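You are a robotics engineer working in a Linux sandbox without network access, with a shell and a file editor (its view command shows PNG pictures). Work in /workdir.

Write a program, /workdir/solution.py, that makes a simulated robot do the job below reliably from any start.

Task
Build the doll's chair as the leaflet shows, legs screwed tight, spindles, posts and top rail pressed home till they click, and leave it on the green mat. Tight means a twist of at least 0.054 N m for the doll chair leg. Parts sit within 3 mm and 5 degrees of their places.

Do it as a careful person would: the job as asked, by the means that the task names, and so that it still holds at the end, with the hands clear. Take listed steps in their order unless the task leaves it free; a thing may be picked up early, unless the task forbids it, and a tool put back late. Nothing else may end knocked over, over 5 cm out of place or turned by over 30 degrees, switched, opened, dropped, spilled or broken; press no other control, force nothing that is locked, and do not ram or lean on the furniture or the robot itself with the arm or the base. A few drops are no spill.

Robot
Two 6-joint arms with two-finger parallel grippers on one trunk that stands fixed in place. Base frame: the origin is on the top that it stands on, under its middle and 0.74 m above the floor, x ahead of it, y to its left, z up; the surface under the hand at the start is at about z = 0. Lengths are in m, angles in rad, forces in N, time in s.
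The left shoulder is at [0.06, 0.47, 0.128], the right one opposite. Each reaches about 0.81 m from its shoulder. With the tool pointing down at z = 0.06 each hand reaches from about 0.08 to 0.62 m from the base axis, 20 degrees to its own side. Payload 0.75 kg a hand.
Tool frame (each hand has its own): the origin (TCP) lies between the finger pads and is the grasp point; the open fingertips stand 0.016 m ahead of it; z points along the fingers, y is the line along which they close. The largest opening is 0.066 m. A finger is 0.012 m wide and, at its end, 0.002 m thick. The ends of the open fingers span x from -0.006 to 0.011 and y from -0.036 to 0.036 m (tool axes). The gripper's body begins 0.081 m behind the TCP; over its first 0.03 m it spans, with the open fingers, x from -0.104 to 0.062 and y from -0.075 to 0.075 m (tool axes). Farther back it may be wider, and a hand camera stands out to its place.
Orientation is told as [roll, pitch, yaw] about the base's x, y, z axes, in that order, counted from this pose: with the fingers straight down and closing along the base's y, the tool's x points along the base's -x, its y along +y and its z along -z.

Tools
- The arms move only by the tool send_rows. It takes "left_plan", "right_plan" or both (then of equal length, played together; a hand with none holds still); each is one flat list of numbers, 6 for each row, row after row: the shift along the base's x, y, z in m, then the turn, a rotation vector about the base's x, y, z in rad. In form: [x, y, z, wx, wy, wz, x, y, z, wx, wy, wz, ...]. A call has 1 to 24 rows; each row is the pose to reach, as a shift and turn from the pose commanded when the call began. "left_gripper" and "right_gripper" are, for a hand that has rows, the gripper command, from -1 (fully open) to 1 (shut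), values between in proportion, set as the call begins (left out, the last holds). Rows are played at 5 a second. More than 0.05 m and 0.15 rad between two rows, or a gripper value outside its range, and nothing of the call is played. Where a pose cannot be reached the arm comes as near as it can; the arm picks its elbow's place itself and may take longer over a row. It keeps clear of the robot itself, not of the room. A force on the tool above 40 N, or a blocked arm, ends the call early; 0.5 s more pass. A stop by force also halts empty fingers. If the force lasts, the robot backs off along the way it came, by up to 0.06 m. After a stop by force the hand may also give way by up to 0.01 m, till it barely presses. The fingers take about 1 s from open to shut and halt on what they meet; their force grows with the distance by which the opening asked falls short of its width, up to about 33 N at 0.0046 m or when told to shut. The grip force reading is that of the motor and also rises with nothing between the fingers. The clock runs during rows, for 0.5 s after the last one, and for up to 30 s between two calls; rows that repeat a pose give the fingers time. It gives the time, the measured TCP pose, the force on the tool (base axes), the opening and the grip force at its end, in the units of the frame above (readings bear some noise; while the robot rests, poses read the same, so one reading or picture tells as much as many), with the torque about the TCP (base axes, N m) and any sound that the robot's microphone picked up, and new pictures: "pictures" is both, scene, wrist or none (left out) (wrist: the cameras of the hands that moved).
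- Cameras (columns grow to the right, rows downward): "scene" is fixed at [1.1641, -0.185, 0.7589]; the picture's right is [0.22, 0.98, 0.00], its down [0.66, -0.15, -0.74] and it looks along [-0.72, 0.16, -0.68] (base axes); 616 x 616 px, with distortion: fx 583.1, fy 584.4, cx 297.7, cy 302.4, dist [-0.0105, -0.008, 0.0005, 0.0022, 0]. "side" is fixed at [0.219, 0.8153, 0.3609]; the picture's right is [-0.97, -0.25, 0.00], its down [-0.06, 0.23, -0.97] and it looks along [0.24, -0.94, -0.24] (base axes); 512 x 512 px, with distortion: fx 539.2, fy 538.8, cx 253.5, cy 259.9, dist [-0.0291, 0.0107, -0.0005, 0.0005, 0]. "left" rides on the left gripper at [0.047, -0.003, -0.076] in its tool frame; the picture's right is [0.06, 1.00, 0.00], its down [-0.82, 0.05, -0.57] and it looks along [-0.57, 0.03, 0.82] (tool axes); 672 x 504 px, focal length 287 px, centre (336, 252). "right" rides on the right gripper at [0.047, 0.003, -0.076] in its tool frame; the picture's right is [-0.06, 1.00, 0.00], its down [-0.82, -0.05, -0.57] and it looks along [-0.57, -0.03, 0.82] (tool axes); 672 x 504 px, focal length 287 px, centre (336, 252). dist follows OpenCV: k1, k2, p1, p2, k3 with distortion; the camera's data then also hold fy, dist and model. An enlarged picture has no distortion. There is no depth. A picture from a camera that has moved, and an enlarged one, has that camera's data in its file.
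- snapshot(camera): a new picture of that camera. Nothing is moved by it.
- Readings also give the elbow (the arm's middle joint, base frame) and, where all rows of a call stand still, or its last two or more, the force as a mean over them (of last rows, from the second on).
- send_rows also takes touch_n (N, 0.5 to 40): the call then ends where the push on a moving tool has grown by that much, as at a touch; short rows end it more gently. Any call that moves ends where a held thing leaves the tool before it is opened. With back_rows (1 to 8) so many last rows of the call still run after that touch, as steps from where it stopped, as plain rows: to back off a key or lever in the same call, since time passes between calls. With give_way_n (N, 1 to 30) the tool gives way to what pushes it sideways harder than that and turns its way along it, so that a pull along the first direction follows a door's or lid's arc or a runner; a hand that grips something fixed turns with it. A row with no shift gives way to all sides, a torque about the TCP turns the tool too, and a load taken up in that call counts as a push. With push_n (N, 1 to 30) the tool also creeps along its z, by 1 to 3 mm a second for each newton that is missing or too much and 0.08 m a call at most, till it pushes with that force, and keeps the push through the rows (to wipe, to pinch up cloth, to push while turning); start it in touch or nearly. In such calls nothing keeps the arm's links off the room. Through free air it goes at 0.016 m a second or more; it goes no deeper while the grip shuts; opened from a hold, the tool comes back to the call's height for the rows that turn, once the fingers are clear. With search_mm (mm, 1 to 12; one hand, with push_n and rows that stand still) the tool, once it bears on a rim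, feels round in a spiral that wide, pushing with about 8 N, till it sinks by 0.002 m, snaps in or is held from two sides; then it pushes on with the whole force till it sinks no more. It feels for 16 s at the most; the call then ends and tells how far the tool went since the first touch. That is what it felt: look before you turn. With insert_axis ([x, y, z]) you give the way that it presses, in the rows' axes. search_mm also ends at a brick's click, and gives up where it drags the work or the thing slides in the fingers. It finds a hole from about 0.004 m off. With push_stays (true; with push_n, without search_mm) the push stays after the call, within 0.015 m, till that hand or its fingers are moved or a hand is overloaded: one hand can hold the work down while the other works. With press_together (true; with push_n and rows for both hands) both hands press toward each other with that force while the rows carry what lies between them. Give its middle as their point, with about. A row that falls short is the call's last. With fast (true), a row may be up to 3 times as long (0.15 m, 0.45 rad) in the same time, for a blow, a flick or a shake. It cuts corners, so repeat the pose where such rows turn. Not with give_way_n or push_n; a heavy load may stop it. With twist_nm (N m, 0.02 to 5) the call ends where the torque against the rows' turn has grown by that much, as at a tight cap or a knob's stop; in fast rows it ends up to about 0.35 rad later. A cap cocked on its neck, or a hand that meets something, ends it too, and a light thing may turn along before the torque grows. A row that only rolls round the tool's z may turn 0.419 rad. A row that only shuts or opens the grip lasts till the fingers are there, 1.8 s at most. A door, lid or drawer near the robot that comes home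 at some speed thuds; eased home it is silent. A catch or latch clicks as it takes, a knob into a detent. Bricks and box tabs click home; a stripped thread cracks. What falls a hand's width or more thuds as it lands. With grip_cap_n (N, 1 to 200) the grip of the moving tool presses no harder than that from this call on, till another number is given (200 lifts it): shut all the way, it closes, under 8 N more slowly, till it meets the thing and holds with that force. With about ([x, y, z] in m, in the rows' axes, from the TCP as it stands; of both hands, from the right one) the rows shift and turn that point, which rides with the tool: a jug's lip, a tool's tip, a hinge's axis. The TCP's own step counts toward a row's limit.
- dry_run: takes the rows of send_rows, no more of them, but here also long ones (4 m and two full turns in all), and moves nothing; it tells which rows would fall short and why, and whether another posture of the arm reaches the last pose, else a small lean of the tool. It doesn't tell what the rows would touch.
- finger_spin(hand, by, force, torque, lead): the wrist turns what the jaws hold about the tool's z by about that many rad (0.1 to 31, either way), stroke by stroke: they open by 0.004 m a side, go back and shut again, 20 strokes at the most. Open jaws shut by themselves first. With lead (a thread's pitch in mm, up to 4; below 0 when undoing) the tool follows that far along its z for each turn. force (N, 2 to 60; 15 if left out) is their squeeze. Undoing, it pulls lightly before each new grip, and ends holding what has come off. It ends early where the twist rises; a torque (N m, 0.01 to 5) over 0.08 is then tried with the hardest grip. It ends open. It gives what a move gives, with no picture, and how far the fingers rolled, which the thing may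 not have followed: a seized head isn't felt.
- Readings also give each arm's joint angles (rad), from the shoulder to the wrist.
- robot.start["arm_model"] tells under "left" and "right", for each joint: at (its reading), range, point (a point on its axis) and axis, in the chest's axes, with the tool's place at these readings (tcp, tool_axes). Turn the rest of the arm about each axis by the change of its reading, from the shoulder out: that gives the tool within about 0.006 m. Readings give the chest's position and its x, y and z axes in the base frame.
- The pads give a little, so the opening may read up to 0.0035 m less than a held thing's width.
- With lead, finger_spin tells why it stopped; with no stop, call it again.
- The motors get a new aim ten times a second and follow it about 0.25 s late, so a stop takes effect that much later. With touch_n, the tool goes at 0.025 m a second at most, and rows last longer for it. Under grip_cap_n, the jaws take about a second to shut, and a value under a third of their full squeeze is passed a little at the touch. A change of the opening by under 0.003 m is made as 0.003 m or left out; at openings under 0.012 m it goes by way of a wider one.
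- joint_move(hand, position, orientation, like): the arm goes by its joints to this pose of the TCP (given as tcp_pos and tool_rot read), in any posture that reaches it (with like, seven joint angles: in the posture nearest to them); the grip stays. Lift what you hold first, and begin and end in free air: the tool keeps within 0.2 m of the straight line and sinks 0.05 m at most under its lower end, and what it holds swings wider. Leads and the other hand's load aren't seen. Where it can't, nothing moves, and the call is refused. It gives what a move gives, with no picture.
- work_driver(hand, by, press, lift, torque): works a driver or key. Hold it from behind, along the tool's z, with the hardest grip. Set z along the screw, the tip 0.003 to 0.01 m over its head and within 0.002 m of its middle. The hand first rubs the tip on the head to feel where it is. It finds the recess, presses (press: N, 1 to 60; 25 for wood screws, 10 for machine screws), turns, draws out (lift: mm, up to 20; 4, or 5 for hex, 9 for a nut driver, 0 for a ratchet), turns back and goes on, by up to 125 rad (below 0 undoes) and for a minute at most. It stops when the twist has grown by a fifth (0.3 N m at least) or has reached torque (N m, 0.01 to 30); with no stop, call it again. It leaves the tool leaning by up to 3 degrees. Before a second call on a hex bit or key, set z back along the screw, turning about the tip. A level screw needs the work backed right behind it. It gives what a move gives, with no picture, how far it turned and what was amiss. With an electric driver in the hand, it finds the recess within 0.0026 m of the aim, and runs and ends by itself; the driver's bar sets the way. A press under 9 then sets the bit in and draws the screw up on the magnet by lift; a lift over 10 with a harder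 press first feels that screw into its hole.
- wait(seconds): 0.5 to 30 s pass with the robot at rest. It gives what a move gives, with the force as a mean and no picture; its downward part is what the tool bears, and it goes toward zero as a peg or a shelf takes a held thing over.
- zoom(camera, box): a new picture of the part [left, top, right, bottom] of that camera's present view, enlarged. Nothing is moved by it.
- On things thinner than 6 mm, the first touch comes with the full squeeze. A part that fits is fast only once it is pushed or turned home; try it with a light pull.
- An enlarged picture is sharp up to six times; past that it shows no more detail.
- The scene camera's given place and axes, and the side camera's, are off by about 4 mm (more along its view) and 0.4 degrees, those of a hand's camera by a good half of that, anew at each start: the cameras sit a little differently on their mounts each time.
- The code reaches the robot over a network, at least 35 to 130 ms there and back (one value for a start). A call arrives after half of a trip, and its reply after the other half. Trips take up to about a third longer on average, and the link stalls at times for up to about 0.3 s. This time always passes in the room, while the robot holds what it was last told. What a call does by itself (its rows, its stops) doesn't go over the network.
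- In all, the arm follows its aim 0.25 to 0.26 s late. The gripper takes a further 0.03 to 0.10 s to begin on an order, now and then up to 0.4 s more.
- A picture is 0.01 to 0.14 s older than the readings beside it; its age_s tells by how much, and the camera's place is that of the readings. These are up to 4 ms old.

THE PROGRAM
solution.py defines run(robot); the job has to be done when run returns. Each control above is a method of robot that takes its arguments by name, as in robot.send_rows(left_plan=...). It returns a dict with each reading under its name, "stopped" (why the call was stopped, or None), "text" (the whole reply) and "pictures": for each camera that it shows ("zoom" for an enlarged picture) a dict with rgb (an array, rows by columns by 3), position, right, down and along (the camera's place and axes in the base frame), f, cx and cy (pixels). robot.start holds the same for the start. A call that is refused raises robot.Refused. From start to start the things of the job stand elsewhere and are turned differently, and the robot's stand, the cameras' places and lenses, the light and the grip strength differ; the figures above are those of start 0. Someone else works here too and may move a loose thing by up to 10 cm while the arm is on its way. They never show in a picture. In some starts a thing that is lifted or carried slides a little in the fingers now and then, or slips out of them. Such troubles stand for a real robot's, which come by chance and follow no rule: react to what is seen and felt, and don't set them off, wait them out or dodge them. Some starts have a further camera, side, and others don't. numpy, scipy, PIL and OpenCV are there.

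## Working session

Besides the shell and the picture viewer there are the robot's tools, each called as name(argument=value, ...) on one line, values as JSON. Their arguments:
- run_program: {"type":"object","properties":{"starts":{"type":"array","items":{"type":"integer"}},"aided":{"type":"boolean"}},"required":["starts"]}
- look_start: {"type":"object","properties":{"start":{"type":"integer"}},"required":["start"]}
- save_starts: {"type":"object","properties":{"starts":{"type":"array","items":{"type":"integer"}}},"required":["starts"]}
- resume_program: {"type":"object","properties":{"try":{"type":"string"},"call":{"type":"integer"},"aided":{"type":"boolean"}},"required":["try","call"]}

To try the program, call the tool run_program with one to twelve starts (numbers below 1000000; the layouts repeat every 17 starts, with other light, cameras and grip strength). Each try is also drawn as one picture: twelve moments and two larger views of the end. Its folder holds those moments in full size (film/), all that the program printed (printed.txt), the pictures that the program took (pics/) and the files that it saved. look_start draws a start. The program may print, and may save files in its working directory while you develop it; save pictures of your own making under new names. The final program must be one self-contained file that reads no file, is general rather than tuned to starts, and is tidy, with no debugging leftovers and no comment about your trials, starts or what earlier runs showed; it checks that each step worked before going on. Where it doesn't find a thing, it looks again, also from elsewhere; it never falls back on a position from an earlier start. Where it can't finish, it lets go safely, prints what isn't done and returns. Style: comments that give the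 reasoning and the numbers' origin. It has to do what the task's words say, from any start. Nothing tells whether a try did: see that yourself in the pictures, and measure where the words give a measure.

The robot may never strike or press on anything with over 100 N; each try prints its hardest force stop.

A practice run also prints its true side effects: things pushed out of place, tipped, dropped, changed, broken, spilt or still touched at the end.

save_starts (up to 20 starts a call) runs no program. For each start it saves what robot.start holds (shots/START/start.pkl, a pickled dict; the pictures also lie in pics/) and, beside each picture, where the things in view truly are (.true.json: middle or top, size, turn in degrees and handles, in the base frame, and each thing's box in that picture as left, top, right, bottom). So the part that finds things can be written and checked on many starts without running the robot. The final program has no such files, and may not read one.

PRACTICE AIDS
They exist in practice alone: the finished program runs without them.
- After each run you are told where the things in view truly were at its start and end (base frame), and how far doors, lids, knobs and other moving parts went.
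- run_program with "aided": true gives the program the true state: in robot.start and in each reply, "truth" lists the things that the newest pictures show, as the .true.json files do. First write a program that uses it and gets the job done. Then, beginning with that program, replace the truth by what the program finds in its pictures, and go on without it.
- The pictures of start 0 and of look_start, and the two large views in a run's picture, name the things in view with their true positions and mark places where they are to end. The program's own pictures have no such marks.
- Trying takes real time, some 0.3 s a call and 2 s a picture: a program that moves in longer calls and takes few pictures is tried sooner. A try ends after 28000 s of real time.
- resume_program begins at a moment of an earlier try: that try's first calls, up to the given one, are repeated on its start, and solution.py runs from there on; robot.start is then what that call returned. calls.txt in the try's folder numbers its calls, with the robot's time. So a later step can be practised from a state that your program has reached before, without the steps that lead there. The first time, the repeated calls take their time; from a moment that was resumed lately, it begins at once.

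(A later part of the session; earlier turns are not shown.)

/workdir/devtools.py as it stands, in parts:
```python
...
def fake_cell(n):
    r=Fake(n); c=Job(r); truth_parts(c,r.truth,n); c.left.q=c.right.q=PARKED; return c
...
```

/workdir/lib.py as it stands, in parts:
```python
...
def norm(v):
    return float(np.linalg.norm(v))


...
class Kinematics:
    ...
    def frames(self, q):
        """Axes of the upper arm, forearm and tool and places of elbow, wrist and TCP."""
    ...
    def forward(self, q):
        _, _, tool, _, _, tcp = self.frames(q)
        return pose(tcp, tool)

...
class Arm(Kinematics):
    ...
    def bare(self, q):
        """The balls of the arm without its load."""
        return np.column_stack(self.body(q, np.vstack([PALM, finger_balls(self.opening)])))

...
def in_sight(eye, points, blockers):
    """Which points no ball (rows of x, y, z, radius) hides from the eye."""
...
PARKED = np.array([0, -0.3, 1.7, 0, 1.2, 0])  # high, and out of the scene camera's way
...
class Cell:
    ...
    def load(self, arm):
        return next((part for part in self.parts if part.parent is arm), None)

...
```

View /workdir/view/a.png

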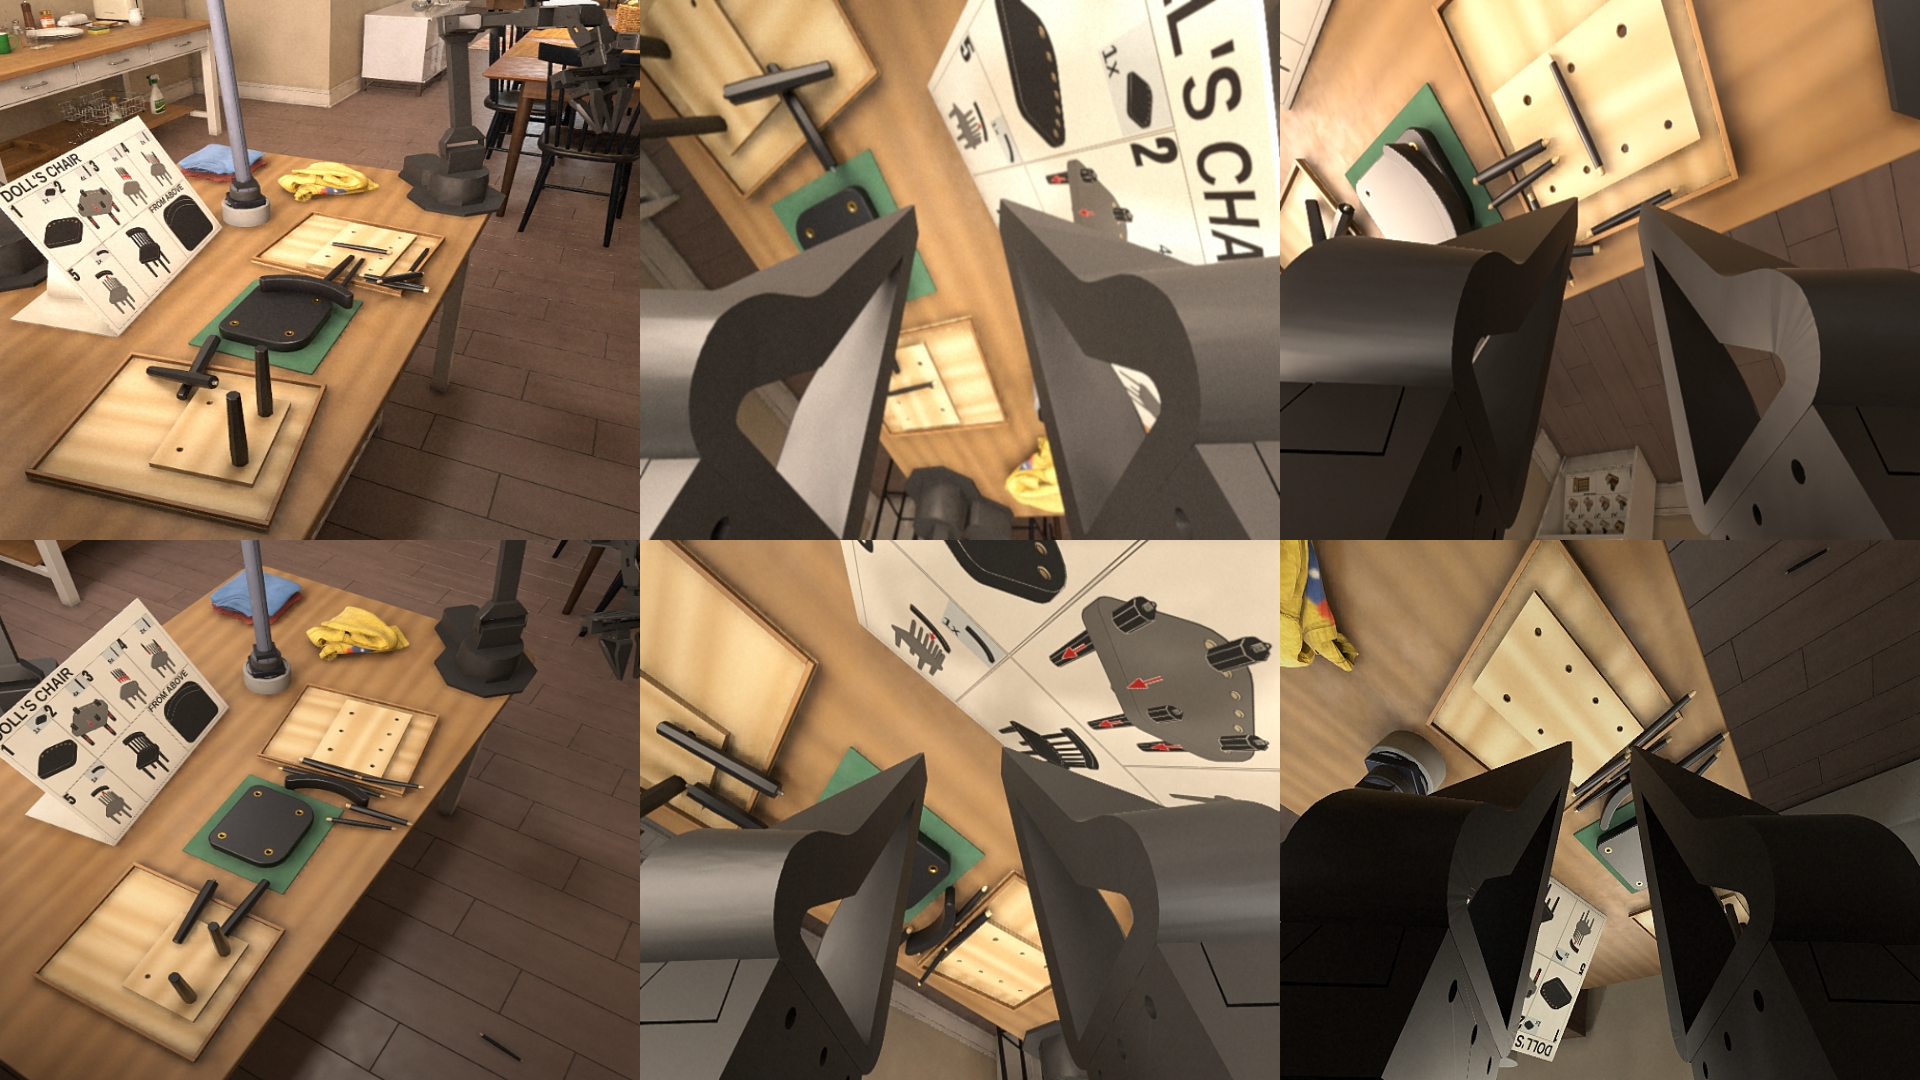

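```bash
cd /workdir; python3 - <<'EOF'
from devtools import *
D=pickle.load(open('runs/042_start1000/drops.pkl','rb'))
for t in D[-1]['truth'][0][:6]: print(t)
print([t for t in D[-1]['truth'][0] if 'rail' in t['name']])
c=fake_cell(0)
pts=np.array([(x,y,z) for x in np.linspace(.15,.7,12) for y in np.linspace(-.35,.22,12) for z in(0,.15,.28) if abs((x-.42)*.7+(y+.08)*.7)<.16 and (z<.2 or norm([x-.42,y+.08])<.12)])
print(len(pts))
for n,p,_ in pickle.load(open('view/cams.pkl','rb')):
    if n[4:] not in('start19','start34','start6','start18','start29','start42','start26'): continue
    print(n,np.round(p,2))
    for a in c.arms:
        for sh,el in((-.3,1.7),(-.9,2.1)):
            print('  ',a.name,sh,[round(in_sight(np.array(p),pts,a.bare(np.array([h,sh,el,0,1.2,0]))).mean(),2) for h in(-1.2,-.8,-.4,0,.4,.8,1.2,1.6,2.2)])
print(c.left.low,c.left.high,c.left.forward(PARKED)[:3,3],c.left.forward(np.array([0,-.9,2.1,0,1.2,0]))[:3,3],c.left.frames(np.array([0,-.9,2.1,0,1.2,0]))[3])
EOF
```

```text
{'name': 'green mat', 'top': [0.424, -0.069, 0.005], 'size': [0.22, 0.2], 'yaw': 136.0}
{'name': 'doll chair seat', 'centre': [0.424, -0.069, 0.016], 'size': [0.164, 0.14, 0.022], 'yaw': 136.0, 'tilt': 180, 'foot_top_z': [0.005, 0.027]}
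{'name': 'doll chair leg', 'centre': [0.71, -0.213, 0.074], 'size': [0.022, 0.022, 0.132], 'yaw': 144.0, 'tilt': 180, 'foot_top_z': [0.008, 0.14]}
{'name': 'doll chair leg', 'centre': [0.637, -0.161, 0.074], 'size': [0.022, 0.022, 0.132], 'yaw': 144.0, 'tilt': 180, 'foot_top_z': [0.008, 0.14]}
{'name': 'doll chair leg', 'centre': [0.545, -0.245, 0.033], 'size': [0.022, 0.022, 0.132], 'yaw': 123.0, 'tilt': 72, 'foot_top_z': [0.002, 0.065]}
{'name': 'doll chair leg', 'centre': [0.515, -0.216, 0.022], 'size': [0.022, 0.022, 0.132], 'yaw': -106.0, 'tilt': 82, 'foot_top_z': [-0.001, 0.046]}
[{'name': 'top rail', 'centre': [0.392, -0.01, 0.042], 'size': [0.159, 0.04, 0.03], 'yaw': 48.0, 'tilt': 0, 'foot_top_z': [0.027, 0.057]}]
191
040_start18 [0.48 0.73 0.61]
   left -0.3 [1.0, 0.99, 0.85, 0.55, 0.93, 1.0, 1.0, 1.0, 1.0]
   left -0.9 [1.0, 1.0, 0.99, 1.0, 1.0, 1.0, 1.0, 1.0, 1.0]
   right -0.3 [1.0, 1.0, 1.0, 1.0, 1.0, 1.0, 1.0, 1.0, 1.0]
   right -0.9 [1.0, 1.0, 1.0, 1.0, 1.0, 1.0, 1.0, 1.0, 1.0]
040_start19 [ 1.   -0.48  0.73]
   left -0.3 [1.0, 1.0, 1.0, 1.0, 1.0, 1.0, 1.0, 1.0, 1.0]
   left -0.9 [1.0, 1.0, 1.0, 1.0, 1.0, 1.0, 1.0, 1.0, 1.0]
   right -0.3 [1.0, 1.0, 1.0, 1.0, 1.0, 1.0, 1.0, 1.0, 1.0]
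   right -0.9 [1.0, 1.0, 1.0, 1.0, 1.0, 1.0, 1.0, 1.0, 1.0]
040_start26 [-0.23  0.25  0.94]
   left -0.3 [0.87, 0.99, 1.0, 1.0, 1.0, 1.0, 1.0, 1.0, 1.0]
   left -0.9 [1.0, 1.0, 1.0, 1.0, 1.0, 1.0, 1.0, 0.97, 1.0]
   right -0.3 [1.0, 1.0, 1.0, 1.0, 1.0, 1.0, 0.98, 1.0, 1.0]
   right -0.9 [1.0, 1.0, 1.0, 1.0, 1.0, 1.0, 1.0, 1.0, 1.0]
040_start29 [0.45 0.61 0.79]
   left -0.3 [0.99, 0.93, 0.72, 0.97, 1.0, 1.0, 1.0, 1.0, 1.0]
   left -0.9 [1.0, 1.0, 1.0, 1.0, 1.0, 1.0, 1.0, 1.0, 1.0]
   right -0.3 [1.0, 1.0, 1.0, 1.0, 1.0, 1.0, 1.0, 1.0, 1.0]
   right -0.9 [1.0, 1.0, 1.0, 1.0, 1.0, 1.0, 1.0, 1.0, 1.0]
042_start34 [ 1.22 -0.06  0.7 ]
   left -0.3 [1.0, 1.0, 1.0, 1.0, 1.0, 1.0, 1.0, 1.0, 1.0]
   left -0.9 [1.0, 1.0, 1.0, 1.0, 1.0, 1.0, 1.0, 1.0, 1.0]
   right -0.3 [1.0, 1.0, 1.0, 1.0, 1.0, 1.0, 1.0, 1.0, 1.0]
   right -0.9 [1.0, 1.0, 1.0, 1.0, 1.0, 1.0, 1.0, 1.0, 1.0]
042_start42 [0.02 1.25 1.13]
   left -0.3 [0.99, 0.77, 0.61, 0.73, 0.82, 0.9, 0.94, 1.0, 0.95]
   left -0.9 [0.97, 0.87, 0.77, 0.76, 0.81, 0.87, 0.94, 1.0, 0.87]
   right -0.3 [1.0, 1.0, 1.0, 1.0, 1.0, 1.0, 1.0, 1.0, 1.0]
   right -0.9 [1.0, 1.0, 1.0, 1.0, 1.0, 1.0, 1.0, 1.0, 1.0]
036_start6 [1.18 0.05 0.75]
   left -0.3 [1.0, 1.0, 1.0, 1.0, 1.0, 1.0, 1.0, 1.0, 1.0]
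   left -0.9 [1.0, 1.0, 1.0, 1.0, 1.0, 1.0, 1.0, 1.0, 1.0]
   right -0.3 [1.0, 1.0, 1.0, 1.0, 1.0, 1.0, 1.0, 1.0, 1.0]
   right -0.9 [1.0, 1.0, 1.0, 1.0, 1.0, 1.0, 1.0, 1.0, 1.0]
[-2.99433    -1.75514     0.41611279 -2.99433     0.2        -2.99433   ] [2.99433 1.16173 3.04669 2.99433 2.13911 2.99433] [0.42681935 0.47       0.3118638 ] [0.27651099 0.47       0.32241099] [-0.1380506   0.47        0.36096966]
```

```bash
cd /workdir; ls; wc -l src/*
```

```text
__pycache__
build.py
cam.py
devtools.py
e1.py
e2.py
e3.py
e4.py
ed.py
final.py
kin.py
lib.py
mont.py
old
pics
plot.py
runs
shots
solution.py
src
start0
t1.py
t10.py
t11.py
t12.py
t13.py
t14.py
t15.py
t16.py
t17.py
t18.py
t19.py
t2.py
t3.py
t4.py
t5.py
t6.py
t7.py
t8.py
t9.py
topview.py
view
    13 src/_head.txt
   139 src/a_geom.py
   115 src/b_arm.py
   265 src/c_move.py
   142 src/d_view.py
   158 src/e_fit.py
   198 src/f_parts.py
    70 src/g_survey.py
   203 src/i_cell.py
   200 src/i_find.py
   300 src/j_skills.py
   128 src/j_work.py
   499 src/k_job.py
  2430 total
```

```bash
cd /workdir; cat src/_head.txt src/a_geom.py src/b_arm.py
```

```text
"""Builds the doll's chair: four legs are screwed into the upturned seat, the stool is stood up on the mat,
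then the five spindles, the two corner posts and the top rail are pressed home, in the leaflet's order.

- Things are found by fitting models of their outlines to the edges in the pictures.
- The motors' readings are millimetres and degrees off, so both arms and all cameras are first calibrated
  on the seat's brass inserts.
- The joints are soft and stick. Moves are planned in joint space, with a model of that lag, and a force is
  made by aiming past a contact by as much as the joints give.
- Job.next_step picks each step from what is known of the work. A step that fails its check raises Trouble;
  the hands are then freed, everything is looked at anew and the job goes on from what is seen.

Units are m, rad and N. A pose is a 4 x 4 matrix in the base frame: T for a part, G for the tool.
"""
import collections
import copy
import functools
import itertools

import cv2
import numpy as np
from scipy.optimize import least_squares
from scipy.spatial.transform import Rotation

EX, EY, EZ = np.eye(3)
DOWN = np.diag([-1.0, 1.0, -1.0])  # tool axes at roll = pitch = yaw = 0


class Trouble(Exception):
    """A step could not be done or did not pass its check."""


# ---------------------------------------------------------------- geometry

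def unit(v):
    v = np.asarray(v, float)
    return v / np.maximum(np.linalg.norm(v, axis=-1, keepdims=True), 1e-12)


def norm(v):
    return float(np.linalg.norm(v))


def wrap(angle):
    return (angle + np.pi) % (2 * np.pi) - np.pi


def rot(vector):
    return cv2.Rodrigues(np.array(vector, float).reshape(3))[0]


def rotvec(matrix):
    return Rotation.from_matrix(matrix).as_rotvec()


def pose(position=(0, 0, 0), axes=None):
    T = np.zeros(np.shape(position)[:-1] + (4, 4)) + np.eye(4)
    T[..., :3, 3] = position
    if axes is not None:
        T[..., :3, :3] = axes
    return T


def inv(T):
    return pose(-T[:3, :3].T @ T[:3, 3], T[:3, :3].T)


def apply(T, points):
    return np.asarray(points, float) @ T[:3, :3].T + T[:3, 3]


def shifted(T, shift):
    return pose(T[:3, 3] + shift, T[:3, :3])


def turned(T, vector, about):
    """T turned by a rotation vector about a point, both in base axes."""
    R = rot(vector)
    return pose(about + R @ (T[:3, 3] - about), R @ T[:3, :3])


def difference(A, B):
    """Shift and turn (base axes) that lead from pose B to pose A."""
    return np.r_[A[:3, 3] - B[:3, 3], rotvec(A[:3, :3] @ B[:3, :3].T)]


def stepped(T, step):
    return pose(T[:3, 3] + step[:3], rot(step[3:]) @ T[:3, :3])


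def between(a, b):
    """Rotation vector of the shortest turn from direction a to direction b."""
    axis = np.cross(a, b)
    return unit(axis) * np.arctan2(norm(axis), np.dot(a, b))


def heading(v):
    return float(np.arctan2(v[1], v[0]))


def level(angle):
    return np.array([np.cos(angle), np.sin(angle), 0.0])


def tool_axes(towards, tilt=0.0, roll=0.0):
    """Fingers leaning by tilt from straight down to the heading; they close level at roll 0."""
    return rot(EZ * towards) @ rot(-EY * tilt) @ DOWN @ rot(EZ * roll)


def turns(angles, axis):
    """Stack of rotation matrices about base axis 1 (y) or 2 (z)."""
    i, j = (2, 0) if axis == 1 else (0, 1)
    R = np.zeros(np.shape(angles) + (3, 3))
    R[..., axis, axis] = 1
    R[..., i, i] = R[..., j, j] = np.cos(angles)
    R[..., j, i] = np.sin(angles)
    R[..., i, j] = -np.sin(angles)
    return R


# ---------------------------------------------------------------- obstacles
# Each obstacle is a function from points (..., 3) to their distance from it.

def capsule(a, b, radius):
    a, b = np.array(a, float), np.array(b, float)

    def distance(p):
        t = np.clip((p - a) @ (b - a) / max(np.dot(b - a, b - a), 1e-12), 0, 1)
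        return np.linalg.norm(p - a - t[..., None] * (b - a), axis=-1) - radius
    return distance


def block(T, size):
    back, half = inv(T), np.array(size) / 2

    def distance(p):
        d = np.abs(apply(back, p)) - half
        return np.linalg.norm(np.maximum(d, 0), axis=-1) + np.minimum(d.max(-1), 0)
    return distance


def balls(rows):
    centres, radii = rows[:, :3], rows[:, 3]

    def distance(p):
        square = (p * p).sum(-1)[..., None] - 2 * p @ centres.T + (centres * centres).sum(-1)
        return (np.sqrt(np.maximum(square, 0)) - radii).min(-1)
    return distance


def beads(a, b, radius, count):
    """Rows of x, y, z, radius along a line."""
    return np.c_[np.linspace(a, b, count), np.full(count, radius)]


# ---------------------------------------------------------------- the arms

JOINTS = [0, 1, 3, 4, 5, 6]  # the third of the seven readings is a dummy
ELBOW_OFFSET = 0.0596        # the elbow stands this far ahead of the upper arm's line


# Balls that fill the links and the hand, each in its own frame; the outlines are from side views.
UPPER_ARM = np.vstack([beads((0, 0, 0.1), (0, 0, 0.25), 0.031, 9), [(0.03, 0, 0.295, 0.048), (0.06, 0, 0.3, 0.033)]])
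FOREARM = np.vstack([beads((0, 0, 0.03), (0, 0, 0.15), 0.026, 6), beads((0, 0, 0.18), (0, 0, 0.27), 0.036, 4)])
PALM = np.vstack([beads((0, -0.056, -0.093), (0, 0.056, -0.093), 0.028, 5),          # finger rail
                  beads((0, 0, -0.125), (0, 0, -0.2), 0.036, 3),                     # wrist
                  beads((-0.09, -0.008, -0.117), (-0.09, 0.008, -0.117), 0.033, 2),  # block on a stalk
                  [(-0.048, 0, -0.12, 0.018), (0.047, 0, -0.08, 0.016)]])            # stalk, camera
FINGERTIP = 0.016


def finger_balls(opening):
    sections = ((0.011, 0.003, 0.002, 0.003), (0.0, 0.006, 0.005, 0.005), (-0.014, 0.01, 0.01, 0.008),
                (-0.032, 0.013, 0.016, 0.012), (-0.056, 0.013, 0.017, 0.013))
    return np.array([(i * x, j * (opening / 2 + out), z, radius)
                     for z, x, out, radius in sections for i in (-1, 1) for j in (-1, 1)])


@functools.cache
def finger_skin(opening):
    """Points on the two wedges, close enough together that no rod passes between them."""
    points = []
    for back in np.arange(0, 0.07, 0.005):
        half, thick = min(0.006 + 0.34 * back, 0.025), min(0.002 + 0.49 * back, 0.027)
        across, out = (np.linspace(0, 1, int(size / 0.006) + 2) for size in (2 * half, thick))
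        rim = [(u, v) for u in across for v in out if u in (0, 1) or v in (0, 1)]
        points += [(half * (2 * u - 1), j * (opening / 2 + thick * v), FINGERTIP - back) for u, v in rim for j in (-1, 1)]
    return np.array(points)


class Kinematics:
    """Closed-form model of one arm. Joint vectors are [heading, shoulder, elbow, forearm roll,
    wrist pitch, wrist roll], the left arm's mirrored readings turned to the right arm's signs."""

    def __init__(self, start, side):
        model = start["arm_model"][side]
        points = np.array(model["point"]) + start["chest position"]
        self.signs = np.array([-1, 1, 1, -1, 1, -1]) if side == "left" else np.ones(6)
        self.shoulder, self.stand, self.zeros = points[1], np.eye(3), np.zeros(6)
        self.upper = norm(points[3] - points[1])
        self.fore = norm(points[5] - points[3])
        self.hand = norm(np.add(model["tcp"], start["chest position"]) - points[5])
        self.bend = np.arcsin(ELBOW_OFFSET / self.upper)
        limits = np.sort(np.array(model["range"])[JOINTS] * self.signs[:, None], axis=1)
        self.low, self.high = limits[:, 0] + 0.06, limits[:, 1] - 0.06
        # Nearly stretched, the elbow has to swing widely for a millimetre of reach.
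        self.low[2] = self.bend + 0.22
        self.low[4] = 0.2  # a straight wrist is singular

    def frames(self, q):
        """Axes of the upper arm, forearm and tool and places of elbow, wrist and TCP."""
        q = np.asarray(q, float) + self.zeros
        waist = self.stand @ turns(q[..., 0], 2)
        upper = waist @ turns(q[..., 1], 1)
        fore = waist @ turns(q[..., 1] + q[..., 2], 1)
        tool = fore @ turns(q[..., 3], 2) @ turns(q[..., 4], 1) @ turns(q[..., 5], 2)
        elbow = self.shoulder + upper @ (self.upper * np.array([np.sin(self.bend), 0, np.cos(self.bend)]))
        wrist = elbow + self.fore * fore[..., 2]
        return upper, fore, tool, elbow, wrist, wrist + self.hand * tool[..., 2]

    def forward(self, q):
        _, _, tool, _, _, tcp = self.frames(q)
        return pose(tcp, tool)

    def jacobian(self, q, point):
        """Shift of a point that rides with the tool, and the tool's turn, for each joint (6 x 6)."""
        upper, fore, tool, elbow, wrist, _ = self.frames(q)
        pitch = fore @ turns(q[3] + self.zeros[3], 2)
        axes = np.array([self.stand[:, 2], upper[:, 1], fore[:, 1], fore[:, 2], pitch[:, 1], tool[:, 2]])
        levers = point - np.array([self.shoulder, self.shoulder, elbow, wrist, wrist, wrist])
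        return np.c_[np.cross(axes, levers), axes].T

    def solutions(self, T):
        """Both wrist postures (elbow up) for a tool pose, limits not checked."""
        wrist = (T[:3, 3] - self.hand * T[:3, 2] - self.shoulder) @ self.stand
        reach = norm(wrist)
        cosine = (reach ** 2 - self.upper ** 2 - self.fore ** 2) / (2 * self.upper * self.fore)
        if abs(cosine) > 1:
            return []
        fold = np.arccos(cosine)
        lean = np.arccos(wrist[2] / reach) - np.arctan2(self.fore * np.sin(fold), self.upper + self.fore * cosine)
        arm = [heading(wrist), lean - self.bend, fold + self.bend]
        W = (self.stand @ turns(arm[0], 2) @ turns(lean + fold, 1)).T @ T[:3, :3]
        roll, spin = np.arctan2(W[1, 2], W[0, 2]), np.arctan2(W[2, 1], -W[2, 0])
        pitch = np.arccos(np.clip(W[2, 2], -1, 1))
        return [wrap(np.array(arm + hand) - self.zeros)
                for hand in ([roll, pitch, spin], [roll + np.pi, -pitch, spin + np.pi])]

    def inverse(self, T, near):
        """The posture for a tool pose that continues from near, or None."""
        found = self.solutions(T)
        return min(found, key=lambda q: norm(q - near)) if found else None

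    def room(self, q):
        """How far the joints are from their limits."""
        return min(np.min(q - self.low), np.min(self.high - q))

    def posture(self, T):
        """The working posture (wrist bent down) for a tool pose, or None."""
        found = self.solutions(T)
        return found[0] if found and self.room(found[0]) > 0 else None

    def body(self, q, tool_balls):
        """Centres (..., n, 3) and radii (n) of balls that fill the arm and its hand."""
        upper, fore, tool, elbow, _, tcp = self.frames(q)
        links = ((upper, self.shoulder, UPPER_ARM), (fore, elbow, FOREARM), (tool, tcp, tool_balls))
        centres = [np.asarray(at)[..., None, :] + b[:, :3] @ np.swapaxes(R, -1, -2) for R, at, b in links]
        return np.concatenate(centres, axis=-2), np.concatenate([b[:, 3] for _, _, b in links])
```

```bash
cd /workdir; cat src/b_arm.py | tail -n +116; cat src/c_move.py
```

```text
STICKY = np.array([0, 1, 1, 0, 0, 0], bool)  # shoulder and elbow have a wide friction band
STIFFNESS = np.array([150, 300, 300, 55, 55, 10])  # N m / rad, from pressing on the table


class Arm(Kinematics):
    """One arm with its camera. Its poses are the true ones, as far as they are calibrated;
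    self.motors is the model by which the robot reads and commands."""

    # Spread of the errors: joint zeros, the foot's place and lean, the camera's place and axes.
    SPREAD = np.r_[0.015, 0.01, 0.01, [0.05] * 3, [0.005] * 3, [0.008] * 2, [0.002] * 3, [0.003] * 3]

    def __init__(self, cell, side):
        start = cell.robot.start
        super().__init__(start, side)
        self.cell, self.name, self.motors = cell, side, Kinematics(start, side)
        self.read(start)
        self.given_mount = inv(self.motors.forward(self.q)) @ camera_pose(start["pictures"][side])
        self.correct(np.zeros(len(self.SPREAD)))
        self.lens = Picture(start["pictures"][side], self)
        self.aim = self.q             # commanded joints
        self.way = np.ones(6)         # the way each joint last moved
        self.bias = np.zeros((2, 6))  # lag beyond the model's, moving down and up
        self.unloaded = self.bias
        self.grasp = 0.0              # the opening with which it took its load

    def correct(self, errors):
        self.errors = errors
        self.zeros, self.shoulder = errors[:6], self.motors.shoulder + errors[6:9]
        self.stand = rot([errors[9], errors[10], 0])
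        self.mount = self.given_mount @ stepped(np.eye(4), errors[11:])

    def stance(self, given):
        """The posture in which a picture with that given camera pose was taken."""
        q = self.motors.inverse(given @ inv(self.given_mount), self.q)
        return self.q if q is None or np.abs(q - self.q).max() > 0.03 else q

    def camera(self, q=None):
        return self.forward(self.q if q is None else q) @ self.mount

    def read(self, reply):
        side = self.name
        if side + "_tcp_pos" not in reply:
            return
        axes = Rotation.from_euler("xyz", reply[side + "_tool_rot"]).as_matrix() @ DOWN
        coarse = np.array(reply[side + "_joint angles"])[JOINTS] * self.signs
        fine = self.motors.inverse(pose(reply[side + "_tcp_pos"], axes), coarse)
        # The joint readings come in steps of 1.5 mrad; the tool's pose is read more finely.
        self.q = fine if fine is not None and np.abs(fine - coarse).max() < 0.03 else coarse
        self.opening = reply[side + "_gripper_width"]
        self.squeeze = reply[side + "_grasp_force"]
        self.force = np.array(reply[side + "_contact_force"])
        self.twist = float(np.dot(reply[side + "_wrist_torque"], axes[:, 2]))

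    @property
    def T(self):
        return self.forward(self.q)

    @property
    def hand_balls(self):
        """Balls of the hand and of what it holds (tool frame)."""
        back = inv(self.T)
        load = [part.balls(back @ part.T) for part in self.cell.parts if part.rides_with(self)]
        return np.vstack([PALM, finger_balls(self.opening)] + load)

    def lag(self, q, way):
        """How far the joints rest from their aim: they sag under gravity, and friction holds them
        back by a band that grows with the load (figures from moving each joint to and fro)."""
        _, fore, tool, _, wrist, _ = self.frames(q)
        reach = norm((wrist - self.shoulder)[:2])
        hand = -self.jacobian(q, wrist + tool[:, 2])[2, 3:5]
        sag = np.r_[0, 0.038 * reach, 0.009 * norm(fore[:2, 2]), 0.01 * hand, 0]
        band = np.r_[0.001, 0.028 * reach, 0.007, 0, 0, 0]
        return sag - band * way + self.bias[(way > 0).astype(int), range(6)]

    def swing(self, q):
        """Go by the joints; this also fixes the commanded pose anew."""
        T = self.motors.forward(q)
        like = np.insert(q * self.signs, 2, 0.0)
        self.cell.call("joint_move", hand=self.name, position=T[:3, 3].tolist(), like=like.tolist(),
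                       orientation=Rotation.from_matrix(T[:3, :3] @ DOWN).as_euler("xyz").tolist())
        self.aim = np.array(q)

    def command(self, aims, **options):
        """Send commanded postures as rows, 24 to a call, with more between those too far apart."""
        rows = [self.aim]
        for aim in aims:
            step = difference(self.motors.forward(aim), self.motors.forward(rows[-1]))
            count = int(max(norm(step[:3]) / 0.045, norm(step[3:]) / 0.135)) + 1
            rows += list(np.linspace(rows[-1], aim, count + 1)[1:])
        for first in range(1, len(rows), 24):
            start, part = self.motors.forward(self.aim), rows[first:first + 24]
            plan = np.concatenate([difference(self.motors.forward(q), start) for q in part])
            reply = self.send(plan, part[-1], **options)
        return reply

    def send(self, plan, aim, **options):
        reply = self.cell.call("send_rows", **{self.name + "_plan": plan.tolist()}, **options)
        self.aim = self.q if reply["stopped"] else aim  # a stop makes the measured pose the commanded one
        if reply["stopped"]:
            raise Trouble(f"the {self.name} arm {reply['stopped']}")
        return reply

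    def follow(self, postures, free=True, **options):
        """Pass through postures, commanding ahead of them by the lag that each joint will have.
        After a move through free air the lag that is left improves the model."""
        aims, last = [], self.q
        for q in postures:
            moved = np.abs(q - last) > 0.0007
            self.way = np.where(moved, np.sign(q - last), self.way)
            last = np.where(moved, q, last)
            aims.append(q - self.lag(q, self.way))
        if free:
            # The robot ignores steps under about 1 mm and 5 mrad. A last step that stays inside
            # the shoulder's friction band moves nothing, but makes it take up the exact aim.
            aims += [aims[-1] - [0, 0.008 * self.way[1], 0, 0, 0, 0], aims[-1]]
        reply = self.command(aims, **options)
        if free:
            left = self.q - self.aim - self.lag(self.q, self.way)
            self.bias[(self.way > 0).astype(int), range(6)] += left * STICKY
            self.bias += left * [0.6, 0, 0, 0.4, 0.4, 0.4]  # these scatter by 2 mrad: average them
        return reply

    def settle(self, T, point=(0, 0, 0), tolerance=0.0006, tries=12):
        """Correct until a point of the tool frame is where the pose T has it."""
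        for attempt in range(tries + 1):
            at = apply(self.T, point)
            miss = np.r_[apply(T, point) - at, difference(T, self.T)[3:]]
            near = abs(miss[2]) < 2 * tolerance and norm(miss[3:]) < 0.012
            if attempt == tries or near and norm(miss[:2]) < tolerance:
                return
            # The last bit is left to the joints that do not stick.
            used = ~STICKY if near and norm(miss[:2]) < 0.002 else np.ones(6, bool)
            weights = np.array([1, 1, 0.3, 0.04, 0.04, 0.04])
            step = np.linalg.lstsq(self.jacobian(self.q, at) * used * weights[:, None], miss * weights, rcond=1e-4)[0]
            self.follow([self.q + step])

    def relax(self):
        """Aim at the middle of the friction bands: from their edges the joints creep by up to 10 mm."""
        middle = (self.lag(self.q, np.ones(6)) + self.lag(self.q, -np.ones(6))) / 2
        self.command([np.where(STICKY, self.q - middle, self.aim)])

    def jaws(self, opening, force=200):
        """Options of a move that opens the fingers to a width, or shuts them (0) with a force."""
        return {self.name + "_gripper": float(np.clip(1 - opening / 0.033, -1, 1)), "grip_cap_n": force}

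    def grip(self, opening, force=200, rows=4):
        return self.command([self.aim] * rows, **self.jaws(opening, force))

    def take(self, part, force):
        """Shut the fingers on a part."""
        self.relax()
        self.grip(0, force, 6)
        self.grasp, self.unloaded = self.opening, self.bias.copy()
        if abs(self.opening - part.width) > 0.004:
            raise Trouble(f"the fingers missed the {part.name}")

    def holds(self):
        return abs(self.opening - self.grasp) < 0.004

    def lean(self, point, force):
        """Change of the aim at which the springy joints push with a force at a point."""
        return self.jacobian(self.q, point)[:3].T @ force / STIFFNESS

    def roll(self, angle):
        """Turn the wrist's last joint alone, which may go 0.419 rad a row."""
        count, axis = int(abs(angle) / 0.41) + 1, self.motors.forward(self.aim)[:3, 2]
        plan = np.concatenate([np.r_[0, 0, 0, axis * angle * (i + 1) / count] for i in range(count)])
        self.send(plan, self.aim + np.eye(6)[5] * angle)

    def spaced(self, corners, speed=1.0):
        """Postures along a path through corners, eased at both ends and inside a row's limits."""
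        fine = np.vstack([np.linspace(a, b, 20, endpoint=False) for a, b in zip(corners, corners[1:])] + [corners[-1]])
        _, _, tool, _, _, tcp = self.frames(fine)
        cost = np.max([np.linalg.norm(np.diff(tcp, axis=0), axis=1) / 0.03,
                       np.linalg.norm(np.diff(tool, axis=0), axis=(1, 2)) / np.sqrt(2) / 0.095,
                       np.abs(np.diff(fine, axis=0)).max(1) / 0.12], axis=0)
        run = np.r_[0, np.cumsum(cost + 1e-9)]
        t = np.linspace(0, 1, int(np.ceil(run[-1] / speed)) + 1)[1:]
        at = (t - 0.45 * np.sin(2 * np.pi * t) / (2 * np.pi)) * run[-1]
        return list(np.stack([np.interp(at, run, fine[:, j]) for j in range(6)], axis=1))

    def straight(self, A, B, near, step=0.005):
        """Postures on the straight way from pose A (left out) to pose B, or None if out of reach."""
        gap, postures = difference(B, A), []
        count = int(max(norm(gap[:3]), 0.2 * norm(gap[3:])) / step) + 1
        for share in np.linspace(0, 1, count + 1)[1:]:
            q = self.inverse(stepped(A, share * gap), near)
            if q is None or self.room(q) < -0.05 or np.abs(q - near).max() > 0.5:
                return None
            postures.append(q)
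            near = q
        return postures

    def glide(self, poses, step=0.005, **options):
        """Go straight to a tool pose, or through several, by that step a row."""
        postures, last = [self.q], self.T
        for T in np.reshape(poses, (-1, 4, 4)):
            more, last = self.straight(last, T, postures[-1], step), T
            if more is None:
                raise Trouble(f"the {self.name} arm cannot reach that far")
            postures += more
        return self.follow(postures[1:], **options)

    def clearance(self, q, obstacles, hand):
        """Least gap between the obstacles and the arm at postures q (..., 6), with those hand balls."""
        centres, radii = self.body(q, hand)
        return np.min([(distance(centres) - radii).min(-1) for distance in obstacles], axis=0)

    def balls(self, q=None):
        return np.column_stack(self.body(self.q if q is None else q, self.hand_balls))

    def bare(self, q):
        """The balls of the arm without its load."""
        return np.column_stack(self.body(q, np.vstack([PALM, finger_balls(self.opening)])))

    def rate(self, poses, obstacles, opening):
        """How well the arm can take tool poses in turn: 1 with ample room, 0 or less if not at all."""
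        postures = []
        for T in poses:
            postures.append(self.posture(T))
            if postures[-1] is None or np.abs(postures[-1] - postures[max(len(postures) - 2, 0)]).max() > 1:
                return -9.0
        gap = self.clearance(np.array(postures), obstacles, PALM).min() / 0.03
        if gap > 0:
            skin = np.vstack([apply(T, finger_skin(opening)) for T in poses])
            gap = min(gap, min(distance(skin).min() for distance in obstacles) / 0.008, 1)
        return gap * (0.5 + 0.5 * min(min(self.room(q) for q in postures) / 0.4, 1))

    def route(self, start, goal, obstacles, margin=0.03):
        """Corners of a joint path that keeps the margin, or near its ends as much of it as they have.
        Trees of random postures grow from both ends till they meet."""
        hand, tips, draw = self.hand_balls, np.array([start, goal]), self.cell.draw
        ends = self.clearance(tips, obstacles, hand)

        def free(a, b):
            q = np.linspace(a, b, int(np.abs(b - a).max() / 0.03) + 3)
            away = np.abs(q[:, None] - tips).max(-1)
            needed = np.minimum(margin, (ends - 0.002 + 1.3 * margin * away).min(-1))
            return all(np.all(self.clearance(q[part], obstacles, hand) >= needed[part]) for part in (slice(None, None, -6), slice(None)))

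        def shortened(path):
            skip = next(i for i in range(len(path) - 1, 0, -1) if i == 1 or free(path[0], path[i]))
            return path[:1] + (shortened(path[skip:]) if skip < len(path) - 1 else path[-1:])

        if free(start, goal):
            return [start, goal]
        trees = [[[start]], [[goal]]]
        for spread in np.linspace(0.15, 1.0, 900):
            fewest = min(trees, key=len)
            via = (start + (goal - start) * draw.uniform(-0.1, 1.1, 6) + 0.5 * spread * draw.normal(size=6) if draw.random() < 0.6
                   else fewest[draw.integers(len(fewest))][-1] + 0.15 * draw.normal(size=6))
            via, joined = np.clip(via, self.low, self.high), []
            for tree in trees if free(via, via) else ():
                for path in sorted(tree, key=lambda path: norm(path[-1] - via) + 0.2 * len(path))[:3]:
                    if free(path[-1], via):
                        tree.append(path + [via])
                        joined.append(tree[-1])
                        break
            if len(joined) == 2:
                return shortened(joined[0] + joined[1][-2::-1])
        if margin < 0.012:
            raise Trouble(f"no free way for the {self.name} arm")
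        return self.route(start, goal, obstacles, margin / 2)
```

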